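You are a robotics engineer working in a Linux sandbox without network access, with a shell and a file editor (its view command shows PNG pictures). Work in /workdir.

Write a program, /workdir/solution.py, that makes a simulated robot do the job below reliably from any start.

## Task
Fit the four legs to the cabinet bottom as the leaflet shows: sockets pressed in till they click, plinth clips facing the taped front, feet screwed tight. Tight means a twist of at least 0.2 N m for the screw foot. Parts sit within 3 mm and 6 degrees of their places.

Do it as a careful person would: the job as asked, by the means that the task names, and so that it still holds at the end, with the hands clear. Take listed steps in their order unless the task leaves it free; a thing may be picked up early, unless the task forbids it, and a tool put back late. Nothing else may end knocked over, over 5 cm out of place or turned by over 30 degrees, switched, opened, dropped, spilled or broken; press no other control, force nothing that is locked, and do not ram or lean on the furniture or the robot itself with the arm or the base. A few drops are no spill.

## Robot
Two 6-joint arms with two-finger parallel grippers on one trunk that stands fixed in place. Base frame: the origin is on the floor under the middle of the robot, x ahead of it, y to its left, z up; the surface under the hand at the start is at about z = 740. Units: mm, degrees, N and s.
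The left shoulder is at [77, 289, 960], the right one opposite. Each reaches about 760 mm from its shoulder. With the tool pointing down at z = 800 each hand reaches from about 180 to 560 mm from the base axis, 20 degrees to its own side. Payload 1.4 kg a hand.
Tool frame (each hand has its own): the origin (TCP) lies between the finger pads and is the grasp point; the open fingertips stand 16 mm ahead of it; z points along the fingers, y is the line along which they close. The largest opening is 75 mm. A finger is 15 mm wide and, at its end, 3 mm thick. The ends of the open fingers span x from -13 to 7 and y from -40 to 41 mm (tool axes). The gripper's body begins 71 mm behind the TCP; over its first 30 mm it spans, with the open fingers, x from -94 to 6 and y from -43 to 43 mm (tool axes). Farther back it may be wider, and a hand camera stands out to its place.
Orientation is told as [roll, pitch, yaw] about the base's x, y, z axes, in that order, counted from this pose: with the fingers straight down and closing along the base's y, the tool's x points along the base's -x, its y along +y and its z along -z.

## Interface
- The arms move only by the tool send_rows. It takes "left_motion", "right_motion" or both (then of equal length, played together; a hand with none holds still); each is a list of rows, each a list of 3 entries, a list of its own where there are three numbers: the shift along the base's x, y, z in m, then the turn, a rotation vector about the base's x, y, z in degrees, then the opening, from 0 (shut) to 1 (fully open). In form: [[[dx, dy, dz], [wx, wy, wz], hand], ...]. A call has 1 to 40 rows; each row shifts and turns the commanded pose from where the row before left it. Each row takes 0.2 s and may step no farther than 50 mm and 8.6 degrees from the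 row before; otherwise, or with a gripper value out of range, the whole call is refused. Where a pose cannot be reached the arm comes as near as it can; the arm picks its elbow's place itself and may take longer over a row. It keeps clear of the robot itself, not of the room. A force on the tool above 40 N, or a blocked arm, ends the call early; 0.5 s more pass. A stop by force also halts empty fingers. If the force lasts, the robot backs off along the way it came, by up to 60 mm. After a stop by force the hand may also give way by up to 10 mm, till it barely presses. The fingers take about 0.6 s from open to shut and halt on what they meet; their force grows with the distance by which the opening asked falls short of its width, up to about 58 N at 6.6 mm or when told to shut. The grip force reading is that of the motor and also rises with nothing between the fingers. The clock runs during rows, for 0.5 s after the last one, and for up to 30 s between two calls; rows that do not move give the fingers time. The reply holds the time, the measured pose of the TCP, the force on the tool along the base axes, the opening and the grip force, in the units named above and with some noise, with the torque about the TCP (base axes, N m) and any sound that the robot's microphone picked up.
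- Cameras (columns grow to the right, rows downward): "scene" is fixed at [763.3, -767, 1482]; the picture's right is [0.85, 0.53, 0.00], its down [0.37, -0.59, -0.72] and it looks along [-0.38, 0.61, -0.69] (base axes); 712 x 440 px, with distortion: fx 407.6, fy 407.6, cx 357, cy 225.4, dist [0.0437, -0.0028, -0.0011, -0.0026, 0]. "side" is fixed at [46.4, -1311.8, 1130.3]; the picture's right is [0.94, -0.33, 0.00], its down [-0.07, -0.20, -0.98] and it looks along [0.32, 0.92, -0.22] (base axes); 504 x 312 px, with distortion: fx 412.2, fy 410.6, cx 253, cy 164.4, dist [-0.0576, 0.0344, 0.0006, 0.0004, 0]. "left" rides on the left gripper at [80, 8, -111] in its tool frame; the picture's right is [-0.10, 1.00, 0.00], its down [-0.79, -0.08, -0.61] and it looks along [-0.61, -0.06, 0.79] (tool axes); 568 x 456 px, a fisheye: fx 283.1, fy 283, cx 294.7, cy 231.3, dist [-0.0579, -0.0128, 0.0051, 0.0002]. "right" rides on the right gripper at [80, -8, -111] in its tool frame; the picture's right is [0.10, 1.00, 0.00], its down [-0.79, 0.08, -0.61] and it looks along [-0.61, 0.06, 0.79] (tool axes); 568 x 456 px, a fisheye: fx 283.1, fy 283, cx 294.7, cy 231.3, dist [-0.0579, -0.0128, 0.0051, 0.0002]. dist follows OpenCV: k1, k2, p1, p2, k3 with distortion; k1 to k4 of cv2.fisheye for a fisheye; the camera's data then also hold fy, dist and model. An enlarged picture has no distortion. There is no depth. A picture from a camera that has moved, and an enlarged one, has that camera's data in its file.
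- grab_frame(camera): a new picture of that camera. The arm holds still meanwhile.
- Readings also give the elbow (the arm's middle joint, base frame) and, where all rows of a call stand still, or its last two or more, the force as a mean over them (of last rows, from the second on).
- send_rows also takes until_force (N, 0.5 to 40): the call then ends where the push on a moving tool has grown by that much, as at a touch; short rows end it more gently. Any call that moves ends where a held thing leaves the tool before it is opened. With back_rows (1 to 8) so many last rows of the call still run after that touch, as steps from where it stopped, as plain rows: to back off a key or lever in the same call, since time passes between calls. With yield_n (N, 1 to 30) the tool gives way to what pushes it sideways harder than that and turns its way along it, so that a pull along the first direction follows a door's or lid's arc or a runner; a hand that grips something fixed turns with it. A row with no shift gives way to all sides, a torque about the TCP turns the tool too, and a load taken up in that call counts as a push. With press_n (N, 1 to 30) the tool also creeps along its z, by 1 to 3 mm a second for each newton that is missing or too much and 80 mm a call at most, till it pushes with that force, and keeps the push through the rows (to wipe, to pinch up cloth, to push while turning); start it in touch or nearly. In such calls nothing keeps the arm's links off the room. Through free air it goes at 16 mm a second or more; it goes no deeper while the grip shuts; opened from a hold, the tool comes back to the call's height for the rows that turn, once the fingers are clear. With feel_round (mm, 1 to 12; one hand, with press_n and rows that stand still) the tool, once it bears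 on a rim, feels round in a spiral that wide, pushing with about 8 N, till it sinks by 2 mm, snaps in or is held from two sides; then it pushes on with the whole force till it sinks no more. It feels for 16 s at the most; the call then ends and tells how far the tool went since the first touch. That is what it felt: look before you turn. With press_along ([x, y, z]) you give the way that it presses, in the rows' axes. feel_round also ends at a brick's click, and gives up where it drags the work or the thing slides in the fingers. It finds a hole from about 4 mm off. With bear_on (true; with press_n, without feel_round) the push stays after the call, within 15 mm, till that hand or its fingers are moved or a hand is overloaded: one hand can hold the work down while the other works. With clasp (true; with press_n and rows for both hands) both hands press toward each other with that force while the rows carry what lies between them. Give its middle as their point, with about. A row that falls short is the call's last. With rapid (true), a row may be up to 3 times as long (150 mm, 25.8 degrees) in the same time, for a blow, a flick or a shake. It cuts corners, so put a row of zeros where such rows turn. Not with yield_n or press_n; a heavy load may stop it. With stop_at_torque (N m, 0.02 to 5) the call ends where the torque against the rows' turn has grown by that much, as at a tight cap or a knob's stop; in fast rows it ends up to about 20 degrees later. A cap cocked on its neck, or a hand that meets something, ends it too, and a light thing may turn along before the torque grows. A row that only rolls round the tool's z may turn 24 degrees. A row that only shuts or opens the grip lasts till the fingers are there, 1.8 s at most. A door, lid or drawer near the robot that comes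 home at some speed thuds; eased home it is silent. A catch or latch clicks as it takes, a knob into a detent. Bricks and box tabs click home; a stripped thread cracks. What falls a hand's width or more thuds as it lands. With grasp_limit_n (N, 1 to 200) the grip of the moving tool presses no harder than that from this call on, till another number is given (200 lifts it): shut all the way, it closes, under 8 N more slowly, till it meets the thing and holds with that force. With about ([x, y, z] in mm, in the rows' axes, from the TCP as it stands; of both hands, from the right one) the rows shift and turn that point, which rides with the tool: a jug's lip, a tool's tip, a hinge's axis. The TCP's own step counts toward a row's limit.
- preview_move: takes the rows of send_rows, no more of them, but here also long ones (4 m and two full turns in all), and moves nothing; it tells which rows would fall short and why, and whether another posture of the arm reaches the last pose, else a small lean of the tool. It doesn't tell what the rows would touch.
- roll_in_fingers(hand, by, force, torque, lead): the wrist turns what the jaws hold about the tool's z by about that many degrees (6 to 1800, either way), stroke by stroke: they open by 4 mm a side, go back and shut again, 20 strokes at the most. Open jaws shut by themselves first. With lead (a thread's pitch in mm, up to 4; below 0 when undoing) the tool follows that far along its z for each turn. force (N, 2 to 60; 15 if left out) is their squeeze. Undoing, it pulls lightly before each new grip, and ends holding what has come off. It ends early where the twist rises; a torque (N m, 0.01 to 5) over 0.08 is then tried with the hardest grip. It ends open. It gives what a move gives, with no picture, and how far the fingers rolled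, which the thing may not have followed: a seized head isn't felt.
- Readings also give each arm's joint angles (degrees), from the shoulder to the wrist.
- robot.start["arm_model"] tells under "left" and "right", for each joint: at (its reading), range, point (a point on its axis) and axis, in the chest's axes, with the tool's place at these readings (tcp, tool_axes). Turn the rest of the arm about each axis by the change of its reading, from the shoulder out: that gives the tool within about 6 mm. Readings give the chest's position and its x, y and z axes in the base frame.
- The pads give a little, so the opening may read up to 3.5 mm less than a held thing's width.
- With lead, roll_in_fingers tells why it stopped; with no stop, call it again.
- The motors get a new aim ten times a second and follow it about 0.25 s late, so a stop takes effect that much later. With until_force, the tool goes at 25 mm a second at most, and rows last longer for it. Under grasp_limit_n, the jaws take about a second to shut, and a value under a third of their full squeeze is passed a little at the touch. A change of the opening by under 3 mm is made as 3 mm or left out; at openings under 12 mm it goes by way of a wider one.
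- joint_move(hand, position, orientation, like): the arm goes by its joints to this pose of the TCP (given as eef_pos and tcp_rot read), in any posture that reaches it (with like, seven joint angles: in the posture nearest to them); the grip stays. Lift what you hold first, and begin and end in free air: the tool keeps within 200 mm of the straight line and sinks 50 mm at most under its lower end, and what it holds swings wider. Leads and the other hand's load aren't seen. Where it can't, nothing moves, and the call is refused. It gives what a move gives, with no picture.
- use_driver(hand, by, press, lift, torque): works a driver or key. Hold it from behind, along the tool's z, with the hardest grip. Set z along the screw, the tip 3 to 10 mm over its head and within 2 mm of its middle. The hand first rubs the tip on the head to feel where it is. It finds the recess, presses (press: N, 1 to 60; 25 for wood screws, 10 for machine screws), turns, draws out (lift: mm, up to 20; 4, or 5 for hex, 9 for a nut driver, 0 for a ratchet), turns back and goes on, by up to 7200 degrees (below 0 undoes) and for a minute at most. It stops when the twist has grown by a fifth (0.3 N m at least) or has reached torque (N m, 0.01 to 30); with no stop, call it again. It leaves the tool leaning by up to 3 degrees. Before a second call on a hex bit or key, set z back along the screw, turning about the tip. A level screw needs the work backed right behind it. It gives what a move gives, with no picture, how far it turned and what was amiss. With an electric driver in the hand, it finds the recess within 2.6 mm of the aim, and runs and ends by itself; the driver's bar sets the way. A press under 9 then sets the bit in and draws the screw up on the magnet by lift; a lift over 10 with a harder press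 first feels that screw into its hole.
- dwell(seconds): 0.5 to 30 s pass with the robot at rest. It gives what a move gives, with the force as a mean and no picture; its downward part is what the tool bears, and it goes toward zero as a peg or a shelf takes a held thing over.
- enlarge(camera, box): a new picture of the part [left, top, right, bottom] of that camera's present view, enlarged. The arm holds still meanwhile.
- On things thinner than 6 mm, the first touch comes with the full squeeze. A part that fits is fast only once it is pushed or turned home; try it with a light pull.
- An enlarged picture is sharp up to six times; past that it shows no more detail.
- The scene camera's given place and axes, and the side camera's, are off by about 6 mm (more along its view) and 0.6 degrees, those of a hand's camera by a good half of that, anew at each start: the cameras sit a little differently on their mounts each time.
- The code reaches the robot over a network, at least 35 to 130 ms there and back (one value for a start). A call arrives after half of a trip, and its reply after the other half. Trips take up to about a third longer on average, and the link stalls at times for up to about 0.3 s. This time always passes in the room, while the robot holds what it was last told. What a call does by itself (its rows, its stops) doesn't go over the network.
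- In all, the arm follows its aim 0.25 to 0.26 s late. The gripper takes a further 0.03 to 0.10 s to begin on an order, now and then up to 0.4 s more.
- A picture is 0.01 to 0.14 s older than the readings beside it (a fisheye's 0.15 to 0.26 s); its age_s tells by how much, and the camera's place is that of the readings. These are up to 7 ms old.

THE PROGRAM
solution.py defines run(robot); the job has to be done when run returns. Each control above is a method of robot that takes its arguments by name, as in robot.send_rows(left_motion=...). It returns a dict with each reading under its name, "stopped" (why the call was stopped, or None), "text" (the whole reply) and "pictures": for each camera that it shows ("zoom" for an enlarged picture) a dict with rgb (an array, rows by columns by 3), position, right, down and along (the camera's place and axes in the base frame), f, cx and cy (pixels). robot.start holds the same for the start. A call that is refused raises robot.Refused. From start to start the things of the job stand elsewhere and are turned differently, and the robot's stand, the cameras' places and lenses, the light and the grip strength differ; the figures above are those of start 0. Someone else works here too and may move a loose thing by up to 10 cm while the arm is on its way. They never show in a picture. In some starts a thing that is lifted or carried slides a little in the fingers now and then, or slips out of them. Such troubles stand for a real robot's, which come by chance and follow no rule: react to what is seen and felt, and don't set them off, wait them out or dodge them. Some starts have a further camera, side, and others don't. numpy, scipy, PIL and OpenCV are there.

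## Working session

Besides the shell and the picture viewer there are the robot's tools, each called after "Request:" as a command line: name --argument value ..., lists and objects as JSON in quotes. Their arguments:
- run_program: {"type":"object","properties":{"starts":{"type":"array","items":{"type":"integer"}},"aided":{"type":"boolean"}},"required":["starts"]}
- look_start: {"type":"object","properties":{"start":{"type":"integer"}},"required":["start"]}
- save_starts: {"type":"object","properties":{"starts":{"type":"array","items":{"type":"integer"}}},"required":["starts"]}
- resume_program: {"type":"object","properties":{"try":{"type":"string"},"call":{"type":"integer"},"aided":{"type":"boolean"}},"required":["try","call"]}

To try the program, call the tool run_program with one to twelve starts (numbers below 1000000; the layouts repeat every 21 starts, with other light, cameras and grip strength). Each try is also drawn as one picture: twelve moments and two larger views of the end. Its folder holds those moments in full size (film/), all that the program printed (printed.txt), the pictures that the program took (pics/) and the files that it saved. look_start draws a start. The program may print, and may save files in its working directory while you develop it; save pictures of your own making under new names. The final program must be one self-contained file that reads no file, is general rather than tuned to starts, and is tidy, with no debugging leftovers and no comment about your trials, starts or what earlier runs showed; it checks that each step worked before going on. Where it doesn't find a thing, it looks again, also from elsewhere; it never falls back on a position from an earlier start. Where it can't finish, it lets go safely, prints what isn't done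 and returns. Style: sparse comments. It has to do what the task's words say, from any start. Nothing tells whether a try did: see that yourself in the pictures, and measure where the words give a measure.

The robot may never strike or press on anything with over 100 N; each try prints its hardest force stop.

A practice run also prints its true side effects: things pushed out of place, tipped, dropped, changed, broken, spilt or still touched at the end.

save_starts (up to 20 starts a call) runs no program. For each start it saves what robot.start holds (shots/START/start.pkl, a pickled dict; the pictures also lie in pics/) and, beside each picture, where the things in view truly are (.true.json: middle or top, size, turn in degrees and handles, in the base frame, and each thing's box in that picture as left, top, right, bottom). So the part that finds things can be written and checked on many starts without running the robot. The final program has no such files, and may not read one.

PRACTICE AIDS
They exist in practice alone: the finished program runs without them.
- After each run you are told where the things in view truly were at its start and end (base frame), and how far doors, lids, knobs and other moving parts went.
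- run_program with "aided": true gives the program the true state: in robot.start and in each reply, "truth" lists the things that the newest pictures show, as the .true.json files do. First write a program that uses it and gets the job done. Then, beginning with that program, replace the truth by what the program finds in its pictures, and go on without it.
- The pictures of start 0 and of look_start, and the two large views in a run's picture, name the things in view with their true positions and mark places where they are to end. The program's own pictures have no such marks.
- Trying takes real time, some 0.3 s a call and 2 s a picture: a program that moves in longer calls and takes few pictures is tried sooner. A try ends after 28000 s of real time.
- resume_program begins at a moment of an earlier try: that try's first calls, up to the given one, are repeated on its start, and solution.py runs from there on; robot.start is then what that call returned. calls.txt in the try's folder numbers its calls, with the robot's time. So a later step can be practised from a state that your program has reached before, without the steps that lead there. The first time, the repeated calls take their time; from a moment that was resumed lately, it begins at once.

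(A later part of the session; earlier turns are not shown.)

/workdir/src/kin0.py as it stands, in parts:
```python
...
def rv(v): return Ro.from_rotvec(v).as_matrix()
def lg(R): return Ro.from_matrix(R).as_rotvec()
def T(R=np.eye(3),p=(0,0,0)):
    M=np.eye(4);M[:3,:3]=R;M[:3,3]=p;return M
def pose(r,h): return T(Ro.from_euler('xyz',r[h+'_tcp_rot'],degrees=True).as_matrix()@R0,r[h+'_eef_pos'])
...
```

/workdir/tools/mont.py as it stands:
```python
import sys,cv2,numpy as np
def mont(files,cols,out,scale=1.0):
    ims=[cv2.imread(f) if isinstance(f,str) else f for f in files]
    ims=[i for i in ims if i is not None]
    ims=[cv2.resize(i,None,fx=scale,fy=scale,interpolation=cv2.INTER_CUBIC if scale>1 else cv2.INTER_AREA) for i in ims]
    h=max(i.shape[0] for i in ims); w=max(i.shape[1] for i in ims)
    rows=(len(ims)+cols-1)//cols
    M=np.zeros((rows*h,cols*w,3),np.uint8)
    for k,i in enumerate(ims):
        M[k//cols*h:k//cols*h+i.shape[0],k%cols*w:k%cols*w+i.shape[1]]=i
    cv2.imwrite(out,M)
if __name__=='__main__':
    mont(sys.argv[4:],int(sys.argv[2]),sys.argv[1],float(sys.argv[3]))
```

Request:
run_program --starts '[0,10]' --aided true

```text
start 0: the program ran to its end; ended at 157 s after 128 calls; force stops 0; side effects: none; picture: runs/004_start0/film.png
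truly, at the start (base frame, mm): bottom panel middle [453.0, 1.0, 749.0], turned 175.0 degrees; leg tube middle [432.0, -347.0, 797.0], turned -41.0 degrees; leg tube middle [278.0, -217.0, 788.0], turned -80.0 degrees; leg tube middle [639.0, -334.0, 756.0], turned -91.0 degrees; leg tube middle [651.0, -264.0, 756.0], turned 79.0 degrees; plinth clip middle [359.0, 352.0, 759.0], turned -81.0 degrees; plinth clip middle [373.0, 258.0, 759.0], turned -81.0 degrees; leg socket middle [549.0, 382.0, 770.0], turned -81.0 degrees; leg socket middle [564.0, 288.0, 770.0], turned -81.0 degrees; leg socket middle [452.0, 367.0, 770.0], turned -81.0 degrees; leg socket middle [461.0, 257.0, 770.0], turned 50.0 degrees; screw foot middle [306.0, -317.0, 771.0], turned 141.0 degrees; screw foot middle [391.0, -449.0, 764.0], turned -176.0 degrees; screw foot middle [504.0, -322.0, 771.0], turned 105.0 degrees; screw foot middle [526.0, -501.0, 762.0], turned -140.0 degrees; socket board middle [469.0, 309.0, 750.0], turned -81.0 degrees
truly, at the end (base frame, mm): bottom panel middle [453.0, 1.0, 749.0], turned 175.0 degrees; leg tube middle [432.0, -347.0, 797.0], turned -41.0 degrees; leg tube middle [278.0, -217.0, 788.0], turned -80.0 degrees; leg tube middle [639.0, -334.0, 756.0], turned -91.0 degrees; leg tube middle [651.0, -264.0, 756.0], turned 79.0 degrees; plinth clip middle [359.0, 352.0, 759.0], turned -81.0 degrees; plinth clip middle [373.0, 258.0, 759.0], turned -81.0 degrees; leg socket middle [549.0, 382.0, 770.0], turned -81.0 degrees; leg socket middle [564.0, 288.0, 770.0], turned -81.0 degrees; leg socket middle [452.0, 367.0, 770.0], turned -81.0 degrees; leg socket middle [461.0, 257.0, 770.0], turned 50.0 degrees; screw foot middle [306.0, -317.0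, 771.0], turned 141.0 degrees; screw foot middle [391.0, -449.0, 764.0], turned -176.0 degrees; screw foot middle [504.0, -322.0, 771.0], turned 105.0 degrees; screw foot middle [526.0, -501.0, 762.0], turned -140.0 degrees; leg board middle [435.0, -310.0, 749.0], turned -90.0 degrees
] [5.1, -11.0, -24.4] q [19.2 32.5 63.6 72.4 93.8 42.8] F [-1.6, 0.3, -0.8] fk [ 0.15 -0.07 -0.47] [ 0.04  0.01 -0.07] ('err', array([-1.67,  1.79,  3.52]), array([ 0.54, -0.89,  0.31])) None 2.00
pic 1.65
pose [ 438.4 -145.6  928.5] [-3.5, -17.5, 71.5] q [ 22.3  23.9  86.6  55.2  79.2 -47.3] F [3.2, 0.7, -0.1] fk [-0.08  0.14 -0.01] [ 0.01 -0.01 -0.  ] ('err', array([ 0.29, -2.15, -4.72]), array([-1.07, -0.16, -0.85])) None 4.63
pic 1.60
pose [361.5 -50.6 958.4] [-7.6, -6.4, 48.9] q [43.2 30.1 70.9 71.9 96.9 -5.7] F [-1.8, -2.0, -1.4] fk [-0.3   0.15 -0.07] [ 0.01  0.04 -0.  ] ('err', array([-0.99,  1.65,  3.1 ]), array([ 0.67, -0.79,  0.73])) None 2.20
pic 2.24
pose [467.8 -28.9 899.5] [-0.7, -19.8, 40.0] q [33.7 42.4 64.7 53.2 88.6 -5.9] F [-0.9, -1.0, 0.5] fk [-0.18  0.25 -0.33] [-0.05  0.04 -0.04] ('err', array([-0.16, -0.08,  0.44]), array([-0.54,  0.07, -0.19])) None 2.03
pic 1.61
pose [460.1 -45.1 908.2] [0.6, -23.0, 2.5] q [ 33.8  36.2  73.2  50.3 101.2  29.2] F [3.2, 1.3, -0.7] fk [ 0.59 -0.13  0.38] [ 0.04 -0.06 -0.03] ('err', array([ 1.89,  1.09, -4.79]), array([0.33, 0.04, 0.2 ])) None 2.54
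pic 1.60
pose [335.5  -4.5 970.5] [-5.7, -17.8, 52.3] q [49.3 22.1 80.  59.9 94.8 -2.9] F [3.9, 4.1, 1.1] fk [-0.05  0.08 -0.01] [-0.07  0.02  0.02] ('err', array([ 0.94, -0.19,  2.16]), array([ 0.05, -0.22, -0.55])) None 3.12
pic 2.16
pose [434.5  28.  952.5] [2.1, -15.5, 55.8] q [ 40.4  61.   17.4  87.1  83.9 -14.9] F [-1.7, -0.7, 0.3] fk [ 0.49 -0.37 -0.12] [ 0.05 -0.05 -0.01] ('err', array([-1.47,  0.55,  1.2 ]), array([ 0.27, -0.33,  0.11])) None 2.32
pic 1.79
pose [344.9 -23.9 935.9] [9.1, -3.3, 93.4] q [ 45.3  41.2  58.6  84.8  81.5 -48.8] F [8.0, 7.0, 1.9] fk [ 0.2   0.43 -0.17] [ 0.03 -0.02  0.09] ('err', array([ 0.89, -2.15, -1.54]), array([-0.53,  0.59, -0.18])) None 3.00
pic 1.86
pose [358.4 -91.5 949.5] [4.3, 5.8, 16.7] q [30.7 35.3 66.6 82.6 84.4 14. ] F [0.4, 1.2, -0.5] fk [ 0.35  0.15 -0.29] [ 0.07 -0.06 -0.01] ('err', array([-0.48,  2.39, -0.12]), array([-0.18,  0.55,  0.85])) None 4.24
pic 2.48
pose [498.6 -41.2 905.5] [-0.3, -19.3, 38.5] q [30.4 49.2 51.2 60.4 87.6 -7.6] F [2.3, 1.4, -0.3] fk [0.29 0.08 0.37] [ 0.06 -0.01 -0.04] ('err', array([-2.61,  0.57,  1.61]), array([ 0.46, -0.32, -0.28])) None 2.72
pic 1.66
pose [380.7  11.  877.6] [9.1, -9.9, 13.7] q [40.3 38.2 76.6 52.3 86.3 26.2] F [-0.8, -2.5, -0.5] fk [-0.3   0.28  0.06] [-0.03 -0.04  0.02] ('err', array([ 2.03, -3.74, -4.19]), array([-0.49,  0.29, -0.13])) None 2.48
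pic 1.71

start 10: the program ran to its end; ended at 174 s after 128 calls; force stops 0; side effects: none; picture: runs/004_start10/film.png
truly, at the start (base frame, mm): bottom panel middle [433.0, -17.0, 749.0], turned -84.0 degrees; leg tube middle [276.0, -225.0, 788.0], turned -112.0 degrees; leg tube middle [402.0, -293.0, 797.0], turned 100.0 degrees; leg tube middle [630.0, -363.0, 788.0], turned 35.0 degrees; leg tube middle [639.0, -258.0, 756.0], turned 90.0 degrees; plinth clip middle [337.0, 361.0, 759.0], turned -85.0 degrees; plinth clip middle [345.0, 266.0, 759.0], turned -85.0 degrees; leg socket middle [529.0, 377.0, 770.0], turned -85.0 degrees; leg socket middle [537.0, 282.0, 770.0], turned -85.0 degrees; leg socket middle [432.0, 369.0, 770.0], turned -85.0 degrees; leg socket middle [439.0, 274.0, 770.0], turned -85.0 degrees; screw foot middle [336.0, -325.0, 771.0], turned -90.0 degrees; screw foot middle [392.0, -450.0, 762.0], turned 169.0 degrees; screw foot middle [468.0, -325.0, 771.0], turned -90.0 degrees; screw foot middle [530.0, -428.0, 771.0], turned -82.0 degrees; socket board middle [444.0, 310.0, 750.0], turned -85.0 degrees
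truly, at the end (base frame, mm): bottom panel middle [433.0, -17.0, 749.0], turned -84.0 degrees; leg tube middle [276.0, -225.0, 788.0], turned -112.0 degrees; leg tube middle [402.0, -293.0, 797.0], turned 100.0 degrees; leg tube middle [630.0, -363.0, 788.0], turned 35.0 degrees; leg tube middle [639.0, -258.0, 756.0], turned 90.0 degrees; plinth clip middle [337.0, 361.0, 759.0], turned -85.0 degrees; plinth clip middle [345.0, 266.0, 759.0], turned -85.0 degrees; leg socket middle [529.0, 377.0, 770.0], turned -85.0 degrees; leg socket middle [537.0, 282.0, 770.0], turned -85.0 degrees; leg socket middle [432.0, 369.0, 770.0], turned -85.0 degrees; leg socket middle [439.0, 274.0, 770.0], turned -85.0 degrees; screw foot middle [336.0, -325.0, 771.0], turned -90.0 degrees; screw foot middle [392.0, -450.0, 762.0], turned 169.0 degrees; screw foot middle [468.0, -325.0, 771.0], turned -90.0 degrees; screw foot middle [530.0, -428.0, 771.0], turned -82.0 degrees; leg board middle [435.0, -310.0, 749.0], turned -90.0 degrees
1 -141.4  974.3] [4.7, -11.3, -24.2] q [19.3 33.1 62.3 73.2 94.2 42.6] F [-2.9, -0.9, -0.7] fk [-0.16  0.03 -0.1 ] [0.08 0.09 0.03] ('err', array([0.13, 1.59, 4.62]), array([ 0.06, -1.  ,  0.43])) None 2.22
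pic 1.80
pose [ 439.1 -144.5  929.3] [-3.1, -17.8, 71.1] q [ 22.2  24.2  86.   55.6  78.8 -47.1] F [1.7, 0.9, 0.4] fk [-0.22 -0.13 -0.1 ] [-0.05  0.01  0.09] ('err', array([ 0.99, -1.05, -3.92]), array([-0.66,  0.11, -1.13])) None 4.58
pic 1.86
pose [362.4 -51.7 960. ] [-7.5, -6.3, 49.2] q [43.  30.3 70.2 72.4 96.8 -6.2] F [-2.1, -2.2, -0.7] fk [0.28 0.63 0.15] [ 0.   -0.03 -0.  ] ('err', array([-0.09,  0.55,  4.7 ]), array([ 0.67, -0.65,  1.04])) None 2.84
pic 2.64
pose [467.  -28.3 899.3] [-0.7, -19.7, 40.1] q [33.8 42.3 64.8 53.2 88.6 -5.9] F [-3.1, -1.3, 0.7] fk [-0.15  0.15  0.22] [ 0.01 -0.03 -0.03] ('err', array([-0.96,  0.52,  0.24]), array([-0.6 ,  0.15, -0.09])) None 2.64
pic 1.79
pose [458.3 -46.3 907.4] [0.6, -22.6, 2.4] q [ 33.8  36.   73.6  50.4 101.   29.4] F [2.4, 1.9, 0.2] fk [0.32 0.51 0.62] [ 0.12 -0.1  -0.04] ('err', array([ 0.09, -0.11, -5.59]), array([0.31, 0.44, 0.1 ])) None 3.06
pic 1.88
pose [337.7  -5.1 967.6] [-5.8, -17.6, 51.8] q [49.  22.5 80.1 59.6 95.  -2.7] F [1.6, 2.0, 0.8] fk [ 0.21 -0.39 -0.03] [-0.08 -0.01  0.01] ('err', array([ 3.14, -0.79, -0.74]), array([-0.16, -0.17, -1.08])) None 3.67
pic 2.55
pose [459.6  52.2 968.3] [-0.6, -24.9, 57.1] q [ 40.7  58.   21.   76.9  83.7 -14.9] F [-5.5, -4.7, -3.4] fk [-0.58  0.28  0.31] [0.   0.09 0.  ] ('err', array([23.63, 24.75, 17.  ]), array([ 6.7 , -7.65,  0.47])) None 2.15
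pic 1.84
pose [329.1 -33.2 906.9] [10.0, 4.0, 93.7] q [ 47.7  42.6  64.4  83.   85.9 -46. ] F [7.2, 8.2, -1.3] fk [ 0.09 -0.17  0.03] [-0.02  0.04 -0.  ] ('err', array([-14.91, -11.45, -30.54]), array([-7.88,  1.03,  0.08])) None 3.27
pic 2.09
pose [ 354.6 -103.4  962.2] [5.8, 5.4, 16.5] q [29.  32.2 68.6 83.2 83.1 12.5] F [1.6, 2.4, 0.5] fk [ 0.04  0.39 -0.15] [0.07 0.02 0.03] ('err', array([-4.28, -9.51, 12.58]), array([1.37, 0.58, 0.51])) None 4.06
pic 2.52
pose [493.7 -46.  912.1] [-0.4, -17.9, 38.3] q [30.3 49.  49.9 63.3 87.9 -7.6] F [-2.7, -1.3, -0.3] fk [ 0.05 -0.18  0.24] [0.04 0.02 0.01] ('err', array([-7.51, -4.23,  8.21]), array([-0.49,  0.71, -0.52])) None 2.93
pic 1.79
pose [379.6  12.8 873.6] [8.8, -9.2, 14.1] q [40.5 39.3 75.7 52.9 86.2 26.1] F [1.6, 0.4, 0.1] fk [-0.13 -0.05 -0.1 ] [-0.04  0.   -0.  ] ('err', array([ 0.93, -1.94, -8.19]), array([-0.94,  0.9 ,  0.22])) None 2.63
pic 1.90
```

```bash
cd /workdir; ls runs runs/004_start0; cut -c1-260 runs/004_start0/printed.txt | sed 's/array//g' | head -75
```

```text
runs:
002_start0
003_start0
004_start0
004_start10

runs/004_start0:
calls.txt
film
film.png
log.pkl
pics
printed.txt
solution.py
go [557.9  99.4 900.5] [0.2, -30.1, -19.9] q [22.2 43.9 64.4 41.7 91.3  2. ] F [0.9, -1.1, 0.6] fk [-0.29 -0.09 -0.34] [-0.02  0.09 -0.02] ('err', ([-2.1, -0.6,  0.5]), ([ 0.13, -0.15,  0.2 ])) None 2.31
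zero [557.8  99.4 900.3] [0.2, -30.1, -19.9] q [22.2 43.9 64.4 41.7 91.3  2. ] F [0.9, -1.2, 1.5] fk [-0.19 -0.09 -0.14] [-0.02  0.09 -0.02] ('err', ([-2.2, -0.6,  0.3]), ([ 0.13, -0.15,  0.2 ])) None 0.77
zero [557.8  99.5 900.3] [0.2, -30.1, -19.9] q [22.2 43.9 64.4 41.7 91.3  2. ] F [0.9, -0.6, 0.4] fk [-0.19 -0.19 -0.14] [-0.02  0.09 -0.02] ('err', ([-2.2, -0.5,  0.3]), ([ 0.13, -0.15,  0.2 ])) None 0.75
zero [557.9  99.5 900.3] [0.2, -30.1, -19.9] q [22.2 43.9 64.4 41.7 91.3  2. ] F [-0.7, -0.5, 0.5] fk [-0.29 -0.19 -0.14] [-0.02  0.09 -0.02] ('err', ([-2.1, -0.5,  0.3]), ([ 0.13, -0.15,  0.2 ])) None 0.85
go [560.8  99.1 901.1] [-0.2, -30.1, -20.1] q [22.  44.7 62.9 42.4 90.8  1.6] F [-3.0, 0.5, -0.7] fk [-0.27 -0.19 -0.45] [ 0.1   0.06 -0.02] ('err', ([ 0.8, -0.9,  1.1]), ([-0.2 , -0.03, -0.2 ])) None 1.65
go [560.6  98.3 900.8] [0.1, -30.1, -20.3] q [22.1 44.7 62.9 42.3 91.   1.6] F [-7.6, 3.6, -0.9] fk [ 0.17  0.13 -0.  ] [-0.02 -0.    0.03] ('err', ([ 0.6, -1.7,  0.8]), ([ 0.05, -0.12, -0.25])) None 0.72
go [559.6 100.7 897.5] [0.0, -29.7, -19.9] q [21.9 44.6 63.7 42.  91.   1.8] F [0.4, -0.2, 1.1] fk [-0.19  0.14 -0.02] [-0.02 -0.    0.06] ('err', ([-0.4,  0.7, -2.5]), ([0.1 , 0.28, 0.1 ])) None 0.74
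step 0 1 [560.2 102.3 897.6] [-0.2, -29.7, -19.6] q [21.7 44.6 63.7 42.  90.9  1.8] F [-0.4, -0.4, 0.8] fk [-0.2   0.01 -0.12] [ 0.06 -0.03  0.01]  None 0.75
step 0 1 [560.8 102.8 898.2] [-0.2, -29.8, -19.6] q [21.6 44.6 63.5 42.1 90.9  1.8] F [-2.4, 1.8, -0.9] fk [-0.02  0.21  0.3 ] [ 0.06 -0.03  0.11]  None 0.77
step 0 1 [562.6 102.2 899. ] [-0.2, -30.0, -19.6] q [21.6 44.9 62.9 42.2 90.9  1.8] F [-2.2, -0.1, -0.8] fk [-0.07  0.12  0.13] [ 0.05 -0.03  0.11]  None 0.79
step 0 1 [563.9 101.9 899.4] [-0.2, -30.1, -19.5] q [21.6 45.2 62.3 42.4 90.9  1.8] F [-2.8, 0.7, 0.2] fk [-0.01 -0.12  0.21] [ 0.05 -0.03  0.01]  None 1.57
step 0 1 [565.6 102.1 899.6] [-0.2, -30.1, -19.5] q [21.5 45.6 61.6 42.7 90.9  1.8] F [-3.2, 0.7, -0.7] fk [-0.08  0.06  0.02] [ 0.05 -0.03  0.11]  None 0.79
step 0 -1 [564.8 102.  899.2] [-0.2, -30.1, -19.5] q [21.5 45.5 61.8 42.6 90.9  1.8] F [1.5, -1.5, 1.0] fk [0.39 0.28 0.3 ] [ 0.05 -0.03  0.11]  None 0.75
step 0 -1 [562.8 101.7 896.3] [-0.1, -29.6, -19.6] q [21.6 45.5 62.3 42.6 90.9  1.8] F [-7.8, 2.9, -1.5] fk [0.04 0.5  0.3 ] [-0.02 -0.    0.06]  None 0.83
step 0 -1 [561.6 103.1 894.8] [-0.1, -29.4, -19.5] q [21.6 45.4 62.9 42.3 90.9  1.8] F [2.3, -0.3, -0.2] fk [ 0.04 -0.43 -0.35] [-0.01 -0.01 -0.04]  None 0.77
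step 0 -1 [560.6 103.3 894.1] [-0.1, -29.3, -19.5] q [21.6 45.2 63.3 42.2 90.9  1.8] F [1.0, -0.1, -0.5] fk [-0.   -0.21 -0.01] [-0.01 -0.01 -0.04]  None 0.80
step 0 -1 [559.3 103.5 894.2] [-0.1, -29.3, -19.6] q [21.6 44.9 63.8 42.1 90.9  1.8] F [2.1, -0.6, 0.3] fk [-0.06  0.12 -0.15] [0.03 0.09 0.06]  None 1.50
step 1 1 [559.5 104.  894.3] [-0.1, -29.3, -19.5] q [21.5 44.9 63.8 42.1 90.9  1.8] F [2.2, -1.1, 0.0] fk [ 0.09  0.49 -0.25] [0.03 0.09 0.06]  None 0.74
step 1 1 [559.6 104.6 894.1] [-0.2, -29.3, -19.5] q [21.5 44.8 64.  42.  90.8  1.7] F [8.5, -5.5, 0.3] fk [-0.43 -0.17 -0.16] [ 0.07  0.07 -0.03]  None 0.81
step 1 1 [558.7 105.6 893.8] [-0.1, -29.2, -19.5] q [21.4 44.6 64.4 41.8 90.8  1.7] F [2.8, -1.1, 0.5] fk [ 0.12 -0.03 -0.09] [-0.04  0.01  0.02]  None 0.69
step 1 1 [559.  106.1 893.8] [-0.1, -29.2, -19.4] q [21.3 44.6 64.4 41.8 90.8  1.7] F [1.1, -1.0, -0.6] fk [ 0.16  0.34 -0.09] [-0.04  0.01  0.02]  None 0.85
step 1 1 [559.3 107.1 894.1] [-0.1, -29.2, -19.4] q [21.3 44.5 64.5 41.7 90.8  1.6] F [2.4, -2.1, 0.6] fk [-0.04 -0.62  0.07] [-0.03 -0.1  -0.07]  None 0.85
step 1 -1 [559.2 106.9 893.9] [-0.1, -29.2, -19.5] q [21.3 44.5 64.5 41.8 90.8  1.6] F [0.5, -0.6, -0.6] fk [-0.32 -0.27  0.13] [ 0.   -0.01  0.03]  None 1.48
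step 1 -1 [559.3 106.4 894.6] [-0.1, -29.3, -19.5] q [21.3 44.6 64.4 41.8 90.8  1.6] F [-0.9, 0.7, -0.2] fk [-0.11  0.11 -0.89] [0.04 0.08 0.03]  None 0.78
step 1 -1 [559.2 106.  894.3] [-0.1, -29.3, -19.5] q [21.4 44.5 64.4 41.8 90.8  1.6] F [-0.4, 0.3, -0.9] fk [-0.24 -0.4   0.31] [ 0.   -0.01 -0.07]  None 0.73
step 1 -1 [559.7 104.7 895.1] [-0.1, -29.4, -19.6] q [21.5 44.6 64.2 41.8 90.9  1.6] F [-2.2, 0.6, -0.7] fk [-0.26  0.02 -0.24] [ 0.08 -0.04 -0.02]  None 0.68
step 1 -1 [559.9 104.1 896. ] [-0.1, -29.5, -19.6] q [21.5 44.6 64.  41.9 90.9  1.6] F [-5.4, 1.8, -1.9] fk [-0.01  0.44 -0.12] [ 0.08 -0.04 -0.02]  None 0.82
step 2 1 [560.4 104.  897. ] [-0.1, -29.7, -19.6] q [21.5 44.6 63.8 42.  90.9  1.6] F [-2.3, 2.2, -1.3] fk [-0.07  0.37 -0.1 ] [ 0.11  0.06 -0.02]  None 0.78
step 2 1 [560.5 104.4 898.2] [-0.1, -29.7, -19.6] q [21.5 44.6 63.5 42.2 90.9  1.6] F [-1.9, 0.9, -1.2] fk [ 0.3  -0.22  0.15] [ 0.07 -0.04 -0.02]  None 1.61
step 2 1 [560.4 104.2 898.3] [-0.1, -29.7, -19.6] q [21.5 44.6 63.5 42.2 90.9  1.6] F [-1.7, 1.1, -0.1] fk [ 0.4  -0.02  0.05] [ 0.07 -0.04 -0.02]  None 0.88
step 2 1 [560.4 103.9 898.8] [-0.1, -29.6, -19.6] q [21.5 44.6 63.4 42.4 90.9  1.6] F [-0.7, -0.4, 0.3] fk [ 0.05  0.42 -0.15] [ 0.07 -0.04 -0.02]  None 0.87
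step 2 1 [560.1 104.1 899.5] [-0.1, -29.5, -19.6] q [21.5 44.6 63.2 42.7 90.9  1.6] F [-0.4, 1.3, -0.2] fk [ 0.04  0.34 -0.11] [ 0.08 -0.04 -0.02]  None 0.85
step 2 -1 [560.1 104.  899.5] [-0.1, -29.6, -19.6] q [21.5 44.6 63.2 42.6 90.9  1.6] F [0.4, -0.8, 0.8] fk [0.41 0.29 0.03] [ 0.07 -0.04 -0.02]  None 0.96
step 2 -1 [560.1 104.  899.4] [-0.1, -29.6, -19.6] q [21.5 44.6 63.3 42.6 90.9  1.6] F [1.8, -0.7, 0.2] fk [ 0.01  0.45 -0.45] [ 0.11  0.06 -0.02]  None 0.82
step 2 -1 [560.3 103.8 898.9] [-0.1, -29.6, -19.6] q [21.5 44.6 63.4 42.5 90.9  1.7] F [1.9, -0.6, 1.1] fk [-0.25  0.59 -0.39] [0.06 0.07 0.07]  None 1.61
step 2 -1 [560.5 104.1 898.6] [-0.1, -29.6, -19.6] q [21.5 44.5 63.5 42.3 90.9  1.6] F [1.8, -0.5, 0.6] fk [0.02 0.19 0.52] [ 0.04 -0.13 -0.02]  None 0.78
step 2 -1 [560.3 104.1 897.6] [-0.1, -29.6, -19.6] q [21.5 44.6 63.7 42.2 90.9  1.6] F [0.2, -0.3, 0.1] fk [-0.31  0.4  -0.4 ] [ 0.11  0.06 -0.02]  None 0.85
pose [365.5 150.6 933.6] [-9.4, -0.5, -33.6] q [ 22.9  26.4  83.   72.   80.7 -10.9] F [2.5, -0.1, 0.4] fk [-0.21  0.14 -0.26] [ 0.08  0.1  -0.06] ('err', ([ 2.13, -0.67, -0.55]), ([ 0.02, -0.03,  0.25])) None 2.18
pic 2.89
pose [351.8 110.2 944.3] [9.4, -11.4, -44.8] q [37.7 14.9 95.5 57.1 98.  -7. ] F [2.1, -0.9, 0.2] fk [ 0.35 -0.07 -0.12] [ 0.03 -0.07  0.04] ('err', ([-1.81, -0.63, -0.42]), ([-0.28,  0.47, -0.48])) None 1.45
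pic 1.80
pose [508.4 115.2 924.2] [-7.3, -10.2, -32.9] q [ 20.3  63.4  19.6  88.6  80.6 -12.6] F [6.6, -3.4, -1.7] fk [-0.26  0.12  0.1 ] [-0.06 -0.01 -0.04] ('err', ([ -7.96,   1.24, -20.85]), ([2.13, 3.26, 0.39])) None 1.96
pic 1.73
pose [480.5  85.8 933.7] [6.1, -10.9, 2.3] q [ 28.1  57.1  29.5  87.1 100.8  30.4] F [-6.2, 3.8, -2.3] fk [-0.29  0.35 -0.1 ] [0.05 0.01 0.01] ('err', ([13.42,  5.48, 22.68]), ([-2.1 , -4.16, -8.69])) None 1.95
pic 1.90
pose [398.   91.9 909.8] [-1.9, -10.2, -47.7] q [ 31.4  29.5  82.4  58.9  85.4 -16.1] F [2.5, -0.8, 0.6] fk [-0.27  0.53 -0.16] [ 0.1   0.02 -0.  ] ('err', ([ 0.02,  1.88, -2.39]), ([0.62, 0.21, 0.41])) None 2.01
pic 1.59
pose [358.1  62.9 962.5] [-1.9, 0.9, -83.3] q [ 42.5  34.7  63.4  83.8  89.2 -40.8] F [-0.9, 1.4, -0.6] fk [-0.14 -0.14 -0.02] [ 0.03 -0.05 -0.01] ('err', ([-0.45, -1.67,  2.87]), ([-1.02, -0.13, -0.24])) None 2.11
pic 2.49
pose [367.8 -10.8 937.9] [-6.0, -0.4, -28.7] q [41.8 51.2 40.7 86.4 84.3 13.1] F [-2.2, 2.0, -0.5] fk [ 0.17 -0.06 -0.28] [ 0.08 -0.   -0.07] ('err', ([ 0.08,  0.14, -0.13]), ([ 0.03,  0.04, -0.6 ])) None 2.56
pic 1.56
pose [412.8 169.3 928.1] [9.8, -4.1, -7.9] q [ 23.2  32.2  74.9  71.5 100.6  15.6] F [0.3, 0.3, -0.1] fk [ 0.2   0.02 -0.01] [ 0.04 -0.09  0.07] ('err', ([-0.87, -1.16, -1.89]), ([0.01, 0.79, 0.19])) None 1.99
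pic 1.87
pose [481.3  60.  957. ] [-7.6, -15.5, 13.6] q [27.9 42.8 50.8 69.8 94.4 39.8] F [-0.2, -0.6, 0.1] fk [-0.42 -0.19 -0.35] [ 0.06  0.06 -0.02] ('err', ([2.  , 2.92, 3.55]), ([ 0.24, -0.57,  0.51])) None 1.66
pic 1.56
pose [516.8 167.7 897.2] [5.6, -24.0, 23.0] q [ 19.8  41.8  66.2  57.7 110.4  41.5] F [3.1, -0.8, 2.2] fk [0.35 0.28 0.22] [ 0.07 -0.11  0.09] ('err', ([ 0.37, -3.31,  2.32]), ([-0.73, -0.27, -0.56])) None 1.83
pic 1.56
pose [420.8  22.1 957.4] [1.6, -22.7, -60.7] q [ 36.9  30.2  71.6  56.7  82.5 -22. ] F [-0.1, -0.5, -0.5] fk [-0.01  0.25  0.17] [0.01 0.07 0.04] ('err', ([-0.4 ,  3.3 , -2.79]), ([ 0.04, -0.85,  0.9 ])) None 3.43
pic 2.10
pose [412.9 163.8 881.4] [-9.5, -14.8, -10.3] q [ 16.9  21.5 101.6  41.2  82.2   6.5] F [1.2, 0.0, -0.6] fk [-0.1   0.24 -0.36] [-0.03  0.09  0.04] ('err', ([-1.22, -1.71, -2.65]), ([ 0.08,  0.82, -0.96])) None 2.24
pic 1.55
pose [343.7 145.8 888.5] [9.1, -2.7, -35.1] q [ 33.4  20.7 101.2  55.1  99.   -1.7] F [-0.1, 0.7, 0.1] fk [-0.25 -0.02 -0.12] [-0.03 -0.02  0.01] ('err', ([ 1.14, -0.88,  1.83]), ([-0.56, -0.4 ,  0.35])) None 1.84
pic 2.16
pose [435.7  24.2 905.5] [-7.2, -21.1, -63.7] q [ 32.9  40.   67.3  58.1  73.1 -29.9] F [-2.2, 0.9, -1.0] fk [-0.28  0.29 -0.21] [0.04 0.1  0.04] ('err', ([-1.12, -0.16,  1.33]), ([ 0.11, -0.27,  0.01])) None 2.02
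pic 1.48
pose [385.3  92.6 932.4] [-4.5, -17.9, -26.7] q [30.7 18.4 93.8 49.7 86.7  3.8] F [1.4, -0.6, 0.3] fk [-0.13 -0.23 -0.57] [ 0.01  0.07 -0.03] ('err', ([ 0.52, -0.49, -3.01]), ([-0.03,  0.51, -0.33])) None 1.96
pic 1.50
pose [408.4 142.8 942.2] [1.1, -23.6, -37.2] q [ 23.8  12.5  99.8  44.4  85.7 -12.3] F [2.1, -1.5, 0.0] fk [0.04 0.07 0.13] [-0.05 -0.02 -0.03] ('err', ([-0.05,  0.99, -0.45]), ([ 0.02, -0.05,  0.3 ])) None 1.16
pic 1.84
pose [442.1 147.8 897.4] [-9.1, -4.8, 18.9] q [16.3 31.8 82.6 56.5 85.3 35.2] F [-2.0, -0.4, -1.0] fk [-0.39  0.03  0.03] [0.   0.07 0.  ] ('err', ([-0.75, -0.34,  2.85]), ([ 0.22, -0.53, -0.46])) None 2.46
pic 1.44
pose [345.7 107.  905.4] [-7.5, -13.7, 10.6] q [ 30.9  11.1 109.1  44.5  93.3  40.2] F [2.0, -0.5, 1.2] fk [-0.09  0.18  0.28] [-0.05 -0.04  0.04] ('err', ([ 0.76, -0.05, -1.98]), ([-0.2 ,  0.87,  0.32])) None 1.33
pic 1.47
pose [497.1  76.5 917.4] [-6.3, -25.4, -45.0] q [ 23.8  39.5  66.5  52.3  75.1 -19.8] F [-3.2, 1.3, -0.6] fk [-0.54 -0.09 -0.5 ] [-0.01  0.02 -0.06] ('err', ([-0.35, -0.75,  2.97]), ([-0.38, -0.44,  0.41])) None 2.29
pic 1.86
```

```bash
cd /workdir; cat > tools/util.py <<'E'
import sys,json,glob,pickle,cv2,numpy as np
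sys.path.insert(0,'/workdir/src');sys.path.insert(0,'/workdir/tools')
from kin0 import *
from mont import mont
np.set_printoptions(precision=2,suppress=True,linewidth=200)
def loadpic(f):
    p=json.load(open(f[:-4]+'.json')); p['rgb']=cv2.imread(f)[:,:,::-1].copy(); return p
def camT(p):
    R=np.array([p['right'],p['down'],p['along']]).T; u,_,vt=np.linalg.svd(R); return T(u@vt,p['position'])
def proj(p,C,X):
    X=(np.asarray(X,float)-C[:3,3])@C[:3,:3]
    f=np.array([p['f'],p.get('fy',p['f'])]); c=np.array([p['cx'],p['cy']])
    if p.get('model')=='fisheye':
        r=np.hypot(X[...,0],X[...,1])+1e-9; th=np.arctan2(r,X[...,2]); k=p['dist']; t2=th*th
        return X[...,:2]*(th*(1+t2*(k[0]+t2*(k[1]+t2*(k[2]+t2*k[3]))))/r)[...,None]*f+c
    u=X[...,:2]/X[...,2:]
    if p.get('model')=='radial':
        k=p['dist']; r2=(u*u).sum(-1); x,y=u[...,0],u[...,1]; s=1+r2*(k[0]+r2*(k[1]+r2*k[4]))
        u=np.stack([x*s+2*k[2]*x*y+k[3]*(r2+2*x*x),y*s+k[2]*(r2+2*y*y)+2*k[3]*x*y],-1)
    return u*f+c
def tf(M,X): return np.asarray(X,float)@M[:3,:3].T+M[:3,3]
def ortho(p,C,M,w,h,res):
    xs=np.arange(-w/2,w/2+1e-6,res); ys=np.arange(-h/2,h/2+1e-6,res)
    G=np.stack(list(np.meshgrid(xs,ys))+[np.zeros((len(ys),len(xs)))],-1)
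    uv=proj(p,C,tf(M,G)).astype(np.float32)
    return cv2.remap(p['rgb'],uv[...,0],uv[...,1],cv2.INTER_CUBIC)
E
python3 - <<'E'
import sys; sys.path.insert(0,'tools')
from util import *
ims=[]
P=T(rv([0,0,175*D]),[453,1,758])
fs=sorted(glob.glob('runs/004_start0/pics/*_left.png'))[1:6]+sorted(glob.glob('runs/004_start0/pics/*_right.png'))[1:6]
for f in fs:
    p=loadpic(f); o=ortho(p,camT(p),P,400,400,1)[:,:,::-1].copy()
    cv2.rectangle(o,(200-132,50),(332,350),(0,0,255),1); ims.append(o)
mont(ims,5,'v/a.png')
E
```

```text
(no output)
```

View /workdir/v/a.png

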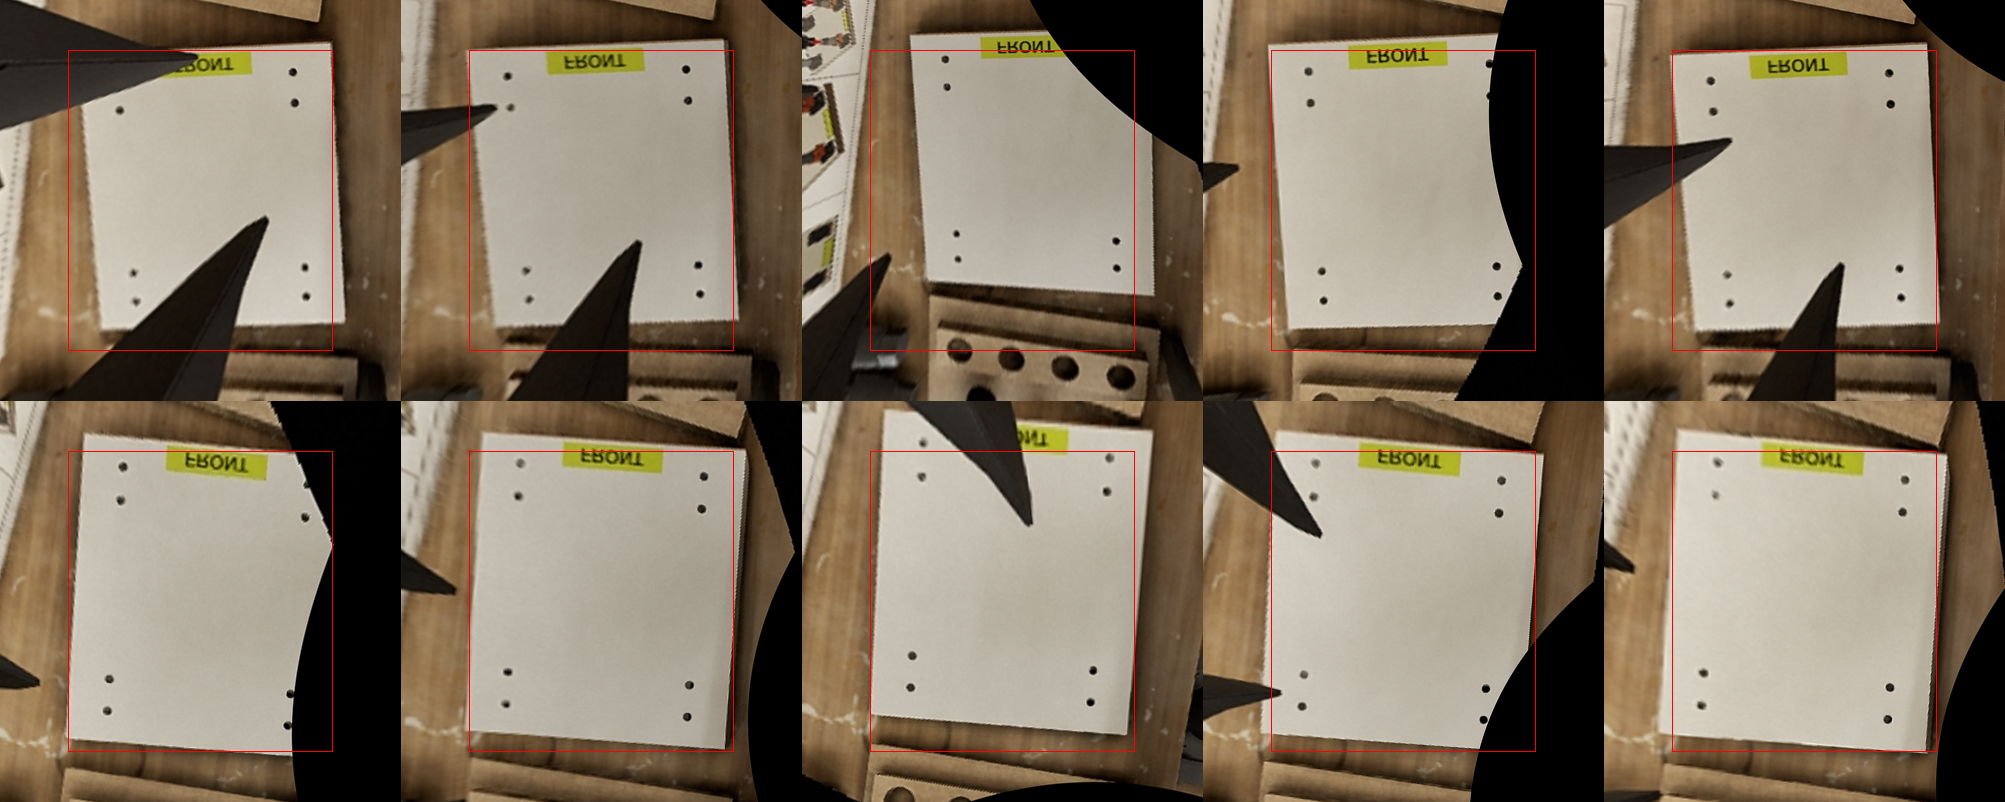

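```bash
cd /workdir; cat > tools/cal1.py <<'E'
import sys; sys.path.insert(0,'tools')
from util import *
from scipy.optimize import least_squares
import itertools
def holes(a=92,b=88,c=120): return np.array([[sx*a,sy*y,0] for sx in(-1,1) for sy in(-1,1) for y in(b,c)],float)
def blobs(p,C,P):
    o=ortho(p,C,P,420,420,0.5).astype(np.float32); g=o[:,:,2]
    bg=cv2.morphologyEx(g,cv2.MORPH_CLOSE,cv2.getStructuringElement(cv2.MORPH_ELLIPSE,(33,33)))
    d=1-g/(bg+1); n,l,st,ce=cv2.connectedComponentsWithStats(((d>0.3)&(bg>110)).astype(np.uint8)); out=[]
    for i in range(1,n):
        x,y,w,h,a=st[i]
        if 80<a<450 and .6<w/h<1.6 and a>.62*w*h and x>8 and y>8:
            ring=g[y-8:y+h+8,x-8:x+w+8]; e=np.r_[ring[0],ring[-1],ring[:,0],ring[:,-1]]
            if e.min()>0.8*e.max(): out.append([ce[i][0]*.5-210,ce[i][1]*.5-210,0])
    return np.array(out).reshape(-1,3)
def dT(x): return T(rv(np.array(x[3:6])*D),x[:3])
def collect(run,P):
    log=pickle.load(open(run+'/log.pkl','rb')); out=[]
    for i,(n,kw,r,_) in enumerate(log):
        if n!='grab_frame': continue
        h=kw['camera']; p=loadpic(f'{run}/pics/{i+1:03d}_{h}.png'); C=camT(p); H=holes()
        B=blobs(p,C,P)
        if len(B)<5: continue
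        best=(0,)
        for b in B:
            for m in H:
              for s in (.93,1,1.07):
               for a in (-4,0,4):
                Q=(H-m)@rv([0,0,a*D]).T*s+b; d=np.linalg.norm(Q[:,None]-B,axis=2); sc=np.clip(12-d.min(1),0,None).sum()
                if sc>best[0]: best=(sc,d)
        d=best[1]; ok=np.where(d.min(1)<14)[0]
        if len(ok)<5: continue
        uv=proj(p,C,tf(P,B[d.argmin(1)[ok]]))
        rr=log[i-1][2]; p.pop('rgb')
        out.append(dict(h=h,p=p,C=C,ok=ok,uv=uv,q=np.array(rr[h+'_joint angles'])[J]*D,M=pose(rr,h),qp=np.array(log[i-3][2].get(h+'_joint angles'))[J]*D))
    return out
if __name__=='__main__':
  for s,P in ((0,T(rv([0,0,175*D]),[453,1,758])),(10,T(rv([0,0,-84*D]),[433,-17,758]))):
    o=collect(f'runs/004_start{s}',P); pickle.dump((o,P),open(f'v/cal{s}.pkl','wb'))
    def res(x):
        H=holes(92,*x[:2]); return np.concatenate([(proj(v['p'],v['C']@dT(x[2+6*k:8+6*k]),tf(P,H[v['ok']]))-v['uv']).ravel() for k,v in enumerate(o)])
    f=least_squares(res,np.r_[88,120,np.zeros(6*len(o))],loss='soft_l1',f_scale=.3,max_nfev=30); print(len(o),f.x[:2],'rms',np.sqrt((f.fun**2).mean()))
    for k,v in enumerate(o):
        if s==0:
            Ct=v['C']@dT(f.x[2+6*k:8+6*k]); Mt=Ct@np.linalg.inv(v['C'])@v['M']
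            print(v['h'],len(v['ok']),(v['q']/D).round(),Mt[:3,3]-v['M'][:3,3],lg(Mt[:3,:3]@v['M'][:3,:3].T)/D)
E
python3 tools/cal1.py
```

```text
Traceback (most recent call last):
  File "/workdir/tools/cal1.py", line 39, in <module>
    o=collect(f'runs/004_start{s}',P); pickle.dump((o,P),open(f'v/cal{s}.pkl','wb'))
  File "/workdir/tools/cal1.py", line 21, in collect
    h=kw['camera']; p=loadpic(f'{run}/pics/{i+1:03d}_{h}.png'); C=camT(p); H=holes()
                      ~~~~~~~^^^^^^^^^^^^^^^^^^^^^^^^^^^^^^^^^
  File "/workdir/tools/util.py", line 7, in loadpic
    p=json.load(open(f[:-4]+'.json')); p['rgb']=cv2.imread(f)[:,:,::-1].copy(); return p
                ~~~~^^^^^^^^^^^^^^^^
FileNotFoundError: [Errno 2] No such file or directory: 'runs/004_start0/pics/040_left.json'
```

```bash
cd /workdir; ls runs/004_start0/pics | grep png | tr '\n' ' '; ls runs/004_start10/pics | grep png | tr '\n' ' '; sed -n 36,44p runs/004_start0/calls.txt
```

```text
000_left.png 000_right.png 000_scene.png 000_side.png 047_left.png 049_left.png 051_left.png 054_left.png 056_left.png 059_left.png 061_left.png 064_left.png 066_left.png 068_left.png 071_left.png 073_left.png 076_left.png 078_left.png 080_left.png 083_left.png 085_left.png 087_left.png 090_left.png 092_left.png 095_left.png 097_left.png 101_right.png 103_right.png 106_right.png 108_right.png 110_right.png 113_right.png 115_right.png 118_right.png 120_right.png 122_right.png 125_right.png 127_right.png 129_right.png 132_right.png 134_right.png 136_right.png 139_right.png 141_right.png 143_right.png 146_right.png 148_right.png 150_right.png 000_left.png 000_right.png 000_scene.png 000_side.png 048_left.png 050_left.png 053_left.png 055_left.png 058_left.png 060_left.png 063_left.png 065_left.png 067_left.png 070_left.png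 073_left.png 075_left.png 078_left.png 080_left.png 083_left.png 085_left.png 088_left.png 090_left.png 093_left.png 095_left.png 098_left.png 100_left.png 104_right.png 106_right.png 109_right.png 111_right.png 113_right.png 116_right.png 118_right.png 121_right.png 123_right.png 125_right.png 128_right.png 130_right.png 132_right.png 135_right.png 137_right.png 139_right.png 142_right.png 144_right.png 146_right.png 149_right.png 151_right.png 153_right.png 36 35.9 s send_rows
37 36.8 s send_rows
38 39.0 s send_rows
39 41.3 s send_rows
40 41.4 s grab_frame
41 43.1 s send_rows
42 43.2 s grab_frame
43 45.4 s send_rows
44 45.4 s grab_frame
```

```bash
cd /workdir; python3 - <<'E'
s=open('tools/cal1.py').read()
s=s.replace("out=[]\n    for i,(n","out=[]; fs=[f for f in sorted(glob.glob(run+'/pics/*.png')) if '000_' not in f]\n    for i,(n").replace("loadpic(f'{run}/pics/{i+1:03d}_{h}.png')","loadpic(fs.pop(0))")
open('tools/cal1.py','w').write(s)
E
python3 tools/cal1.py
```

```text
Traceback (most recent call last):
  File "/workdir/tools/cal1.py", line 39, in <module>
    o=collect(f'runs/004_start{s}',P); pickle.dump((o,P),open(f'v/cal{s}.pkl','wb'))
  File "/workdir/tools/cal1.py", line 35, in collect
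    out.append(dict(h=h,p=p,C=C,ok=ok,uv=uv,q=np.array(rr[h+'_joint angles'])[J]*D,M=pose(rr,h),qp=np.array(log[i-3][2].get(h+'_joint angles'))[J]*D))
                                                                                                   ~~~~~~~~~~~~~~~~~~~~~~~~~~~~~~~~~~~~~~~~~~~~^^^
IndexError: too many indices for array: array is 0-dimensional, but 1 were indexed
```

```bash
cd /workdir; python3 - <<'E'
s=open('tools/cal1.py').read()
s=s.replace("log[i-3][2].get(h+'_joint angles')","[l[2] for l in log[:i-1] if l[0]=='send_rows'][-1][h+'_joint angles']")
open('tools/cal1.py','w').write(s)
E
python3 tools/cal1.py;  python3 -c "
import pickle
log=pickle.load(open('runs/004_start0/log.pkl','rb'));print(log[39][2]['text'],log[39][2].keys())"
```

```text
39 [ 87.45 119.12] rms 1.040019086286963
left 7 [ 23.  26.  83.  72.  81. -11.] [ 0.01 -0.82  3.53] [-2.36  0.57  2.92]
left 8 [38. 15. 96. 57. 98. -7.] [-3.23 -0.97  4.49] [-3.04  0.64  1.81]
left 5 [ 28.  57.  30.  87. 101.  30.] [-1.47 -1.97  1.1 ] [-3.31  0.25  1.69]
left 8 [ 31.  30.  82.  59.  85. -16.] [-2.76  0.93  6.27] [-2.28  0.71  2.17]
left 6 [ 42.  35.  63.  84.  89. -41.] [-0.27 -1.91  5.06] [-1.47  1.4   2.74]
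left 8 [42. 51. 41. 86. 84. 13.] [-3.8  -1.52  5.2 ] [-2.49  1.01  2.68]
left 7 [ 23.  32.  75.  72. 101.  16.] [-2.19 -3.97  0.61] [-3.52 -0.02  2.3 ]
left 5 [28. 43. 51. 70. 94. 40.] [-1.67 -1.28  2.95] [-3.46 -0.07  1.86]
left 6 [ 37.  30.  72.  57.  82. -22.] [-0.74  1.16  4.14] [-2.    1.73  1.68]
left 8 [ 17.  22. 102.  41.  82.   6.] [-2.8  -2.37  4.52] [-3.35 -0.    1.85]
left 6 [ 33.  21. 101.  55.  99.  -2.] [-2.63 -2.51  2.85] [-3.1   0.53  2.33]
left 6 [ 33.  40.  67.  58.  73. -30.] [-1.41  1.67  4.62] [-1.77  1.95  1.41]
left 7 [31. 18. 94. 50. 87.  4.] [-3.87 -1.47  3.89] [-3.29  1.31  1.83]
left 8 [ 24.  12. 100.  44.  86. -12.] [-3.15 -0.23  5.86] [-3.06  0.48  1.04]
left 8 [16. 32. 83. 56. 85. 35.] [-1.44 -3.36  3.68] [-3.4  -0.74  1.97]
left 8 [ 31.  11. 109.  44.  93.  40.] [-3.26 -2.25  2.9 ] [-4.1  -0.39  1.93]
left 6 [ 24.  40.  66.  52.  75. -20.] [-1.36  0.    3.18] [-2.46  1.63  0.89]
left 8 [36. 28. 73. 70. 85.  6.] [-2.43 -0.37  4.9 ] [-2.75  0.92  2.57]
left 7 [28. 24. 97. 33. 82.  3.] [-4.08  0.49  6.38] [-3.16  0.75  1.18]
right 5 [13. 46. 49. 82. 87. 28.] [-1.7  -4.88 -1.85] [-0.13  0.89 -3.78]
right 8 [ 37.  14.  98.  52. 106.  43.] [-2.99 -5.59 -1.92] [ 0.27  0.2  -3.84]
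right 8 [ 41.  30.  68.  80.  82. -40.] [ 2.94 -7.82  0.35] [-2.43  1.05 -4.48]
right 6 [29. 38. 72. 56. 89. 16.] [-2.71 -6.73  0.04] [-0.31  1.53 -3.46]
right 8 [ 26.   3. 115.  36.  94.  27.] [-3.5  -4.43 -2.95] [ 0.74  1.46 -3.56]
right 7 [ 26.  55.  28.  86.  80. -15.] [ 0.31 -8.84 -1.64] [-1.22  2.67 -4.  ]
right 6 [ 32.  22.  93.  70.  85. -46.] [ 2.63 -5.79 -0.25] [-1.62  0.87 -3.96]
right 8 [27. 34. 80. 60. 90. 45.] [-3.26 -5.52 -0.86] [-0.79  0.38 -4.28]
right 6 [27. 39. 52. 64. 84. -2.] [ 0.04 -7.85 -3.87] [-0.16  3.02 -3.73]
right 7 [30. 33. 76. 59. 88. 33.] [-3.41 -7.63 -2.12] [-0.33  1.28 -4.48]
right 7 [ 22.  24.  87.  55.  79. -47.] [ 0.96 -7.33 -1.1 ] [-0.84  2.84 -3.81]
right 8 [43. 30. 71. 72. 97. -6.] [-0.24 -8.12  1.43] [-1.06  0.44 -3.91]
right 6 [34. 42. 65. 53. 89. -6.] [-0.95 -8.66 -1.45] [-0.48  2.32 -3.42]
right 6 [ 34.  36.  73.  50. 101.  29.] [-2.08 -7.86 -1.28] [ 0.25  1.22 -3.58]
right 8 [49. 22. 80. 60. 95. -3.] [ 0.58 -8.76 -1.08] [-1.34  1.13 -4.51]
right 6 [ 40.  61.  17.  87.  84. -15.] [ 0.91 -8.94 -1.68] [-1.99  2.28 -3.96]
right 8 [ 45.  41.  59.  85.  82. -49.] [ 3.5  -7.56  1.97] [-3.    0.17 -4.37]
right 5 [31. 35. 67. 83. 84. 14.] [ 0.32 -5.86 -1.42] [-1.17  0.61 -3.81]
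right 5 [30. 49. 51. 60. 88. -8.] [-0.71 -7.08 -3.35] [-0.39  2.94 -3.41]
right 8 [40. 38. 77. 52. 86. 26.] [-2.92 -9.19 -0.56] [-1.53  0.6  -4.46]
10 [ 87.68 119.43] rms 0.13009055034765385
taken dict_keys(['stopped', 'text', 'taken', 'truth'])
```

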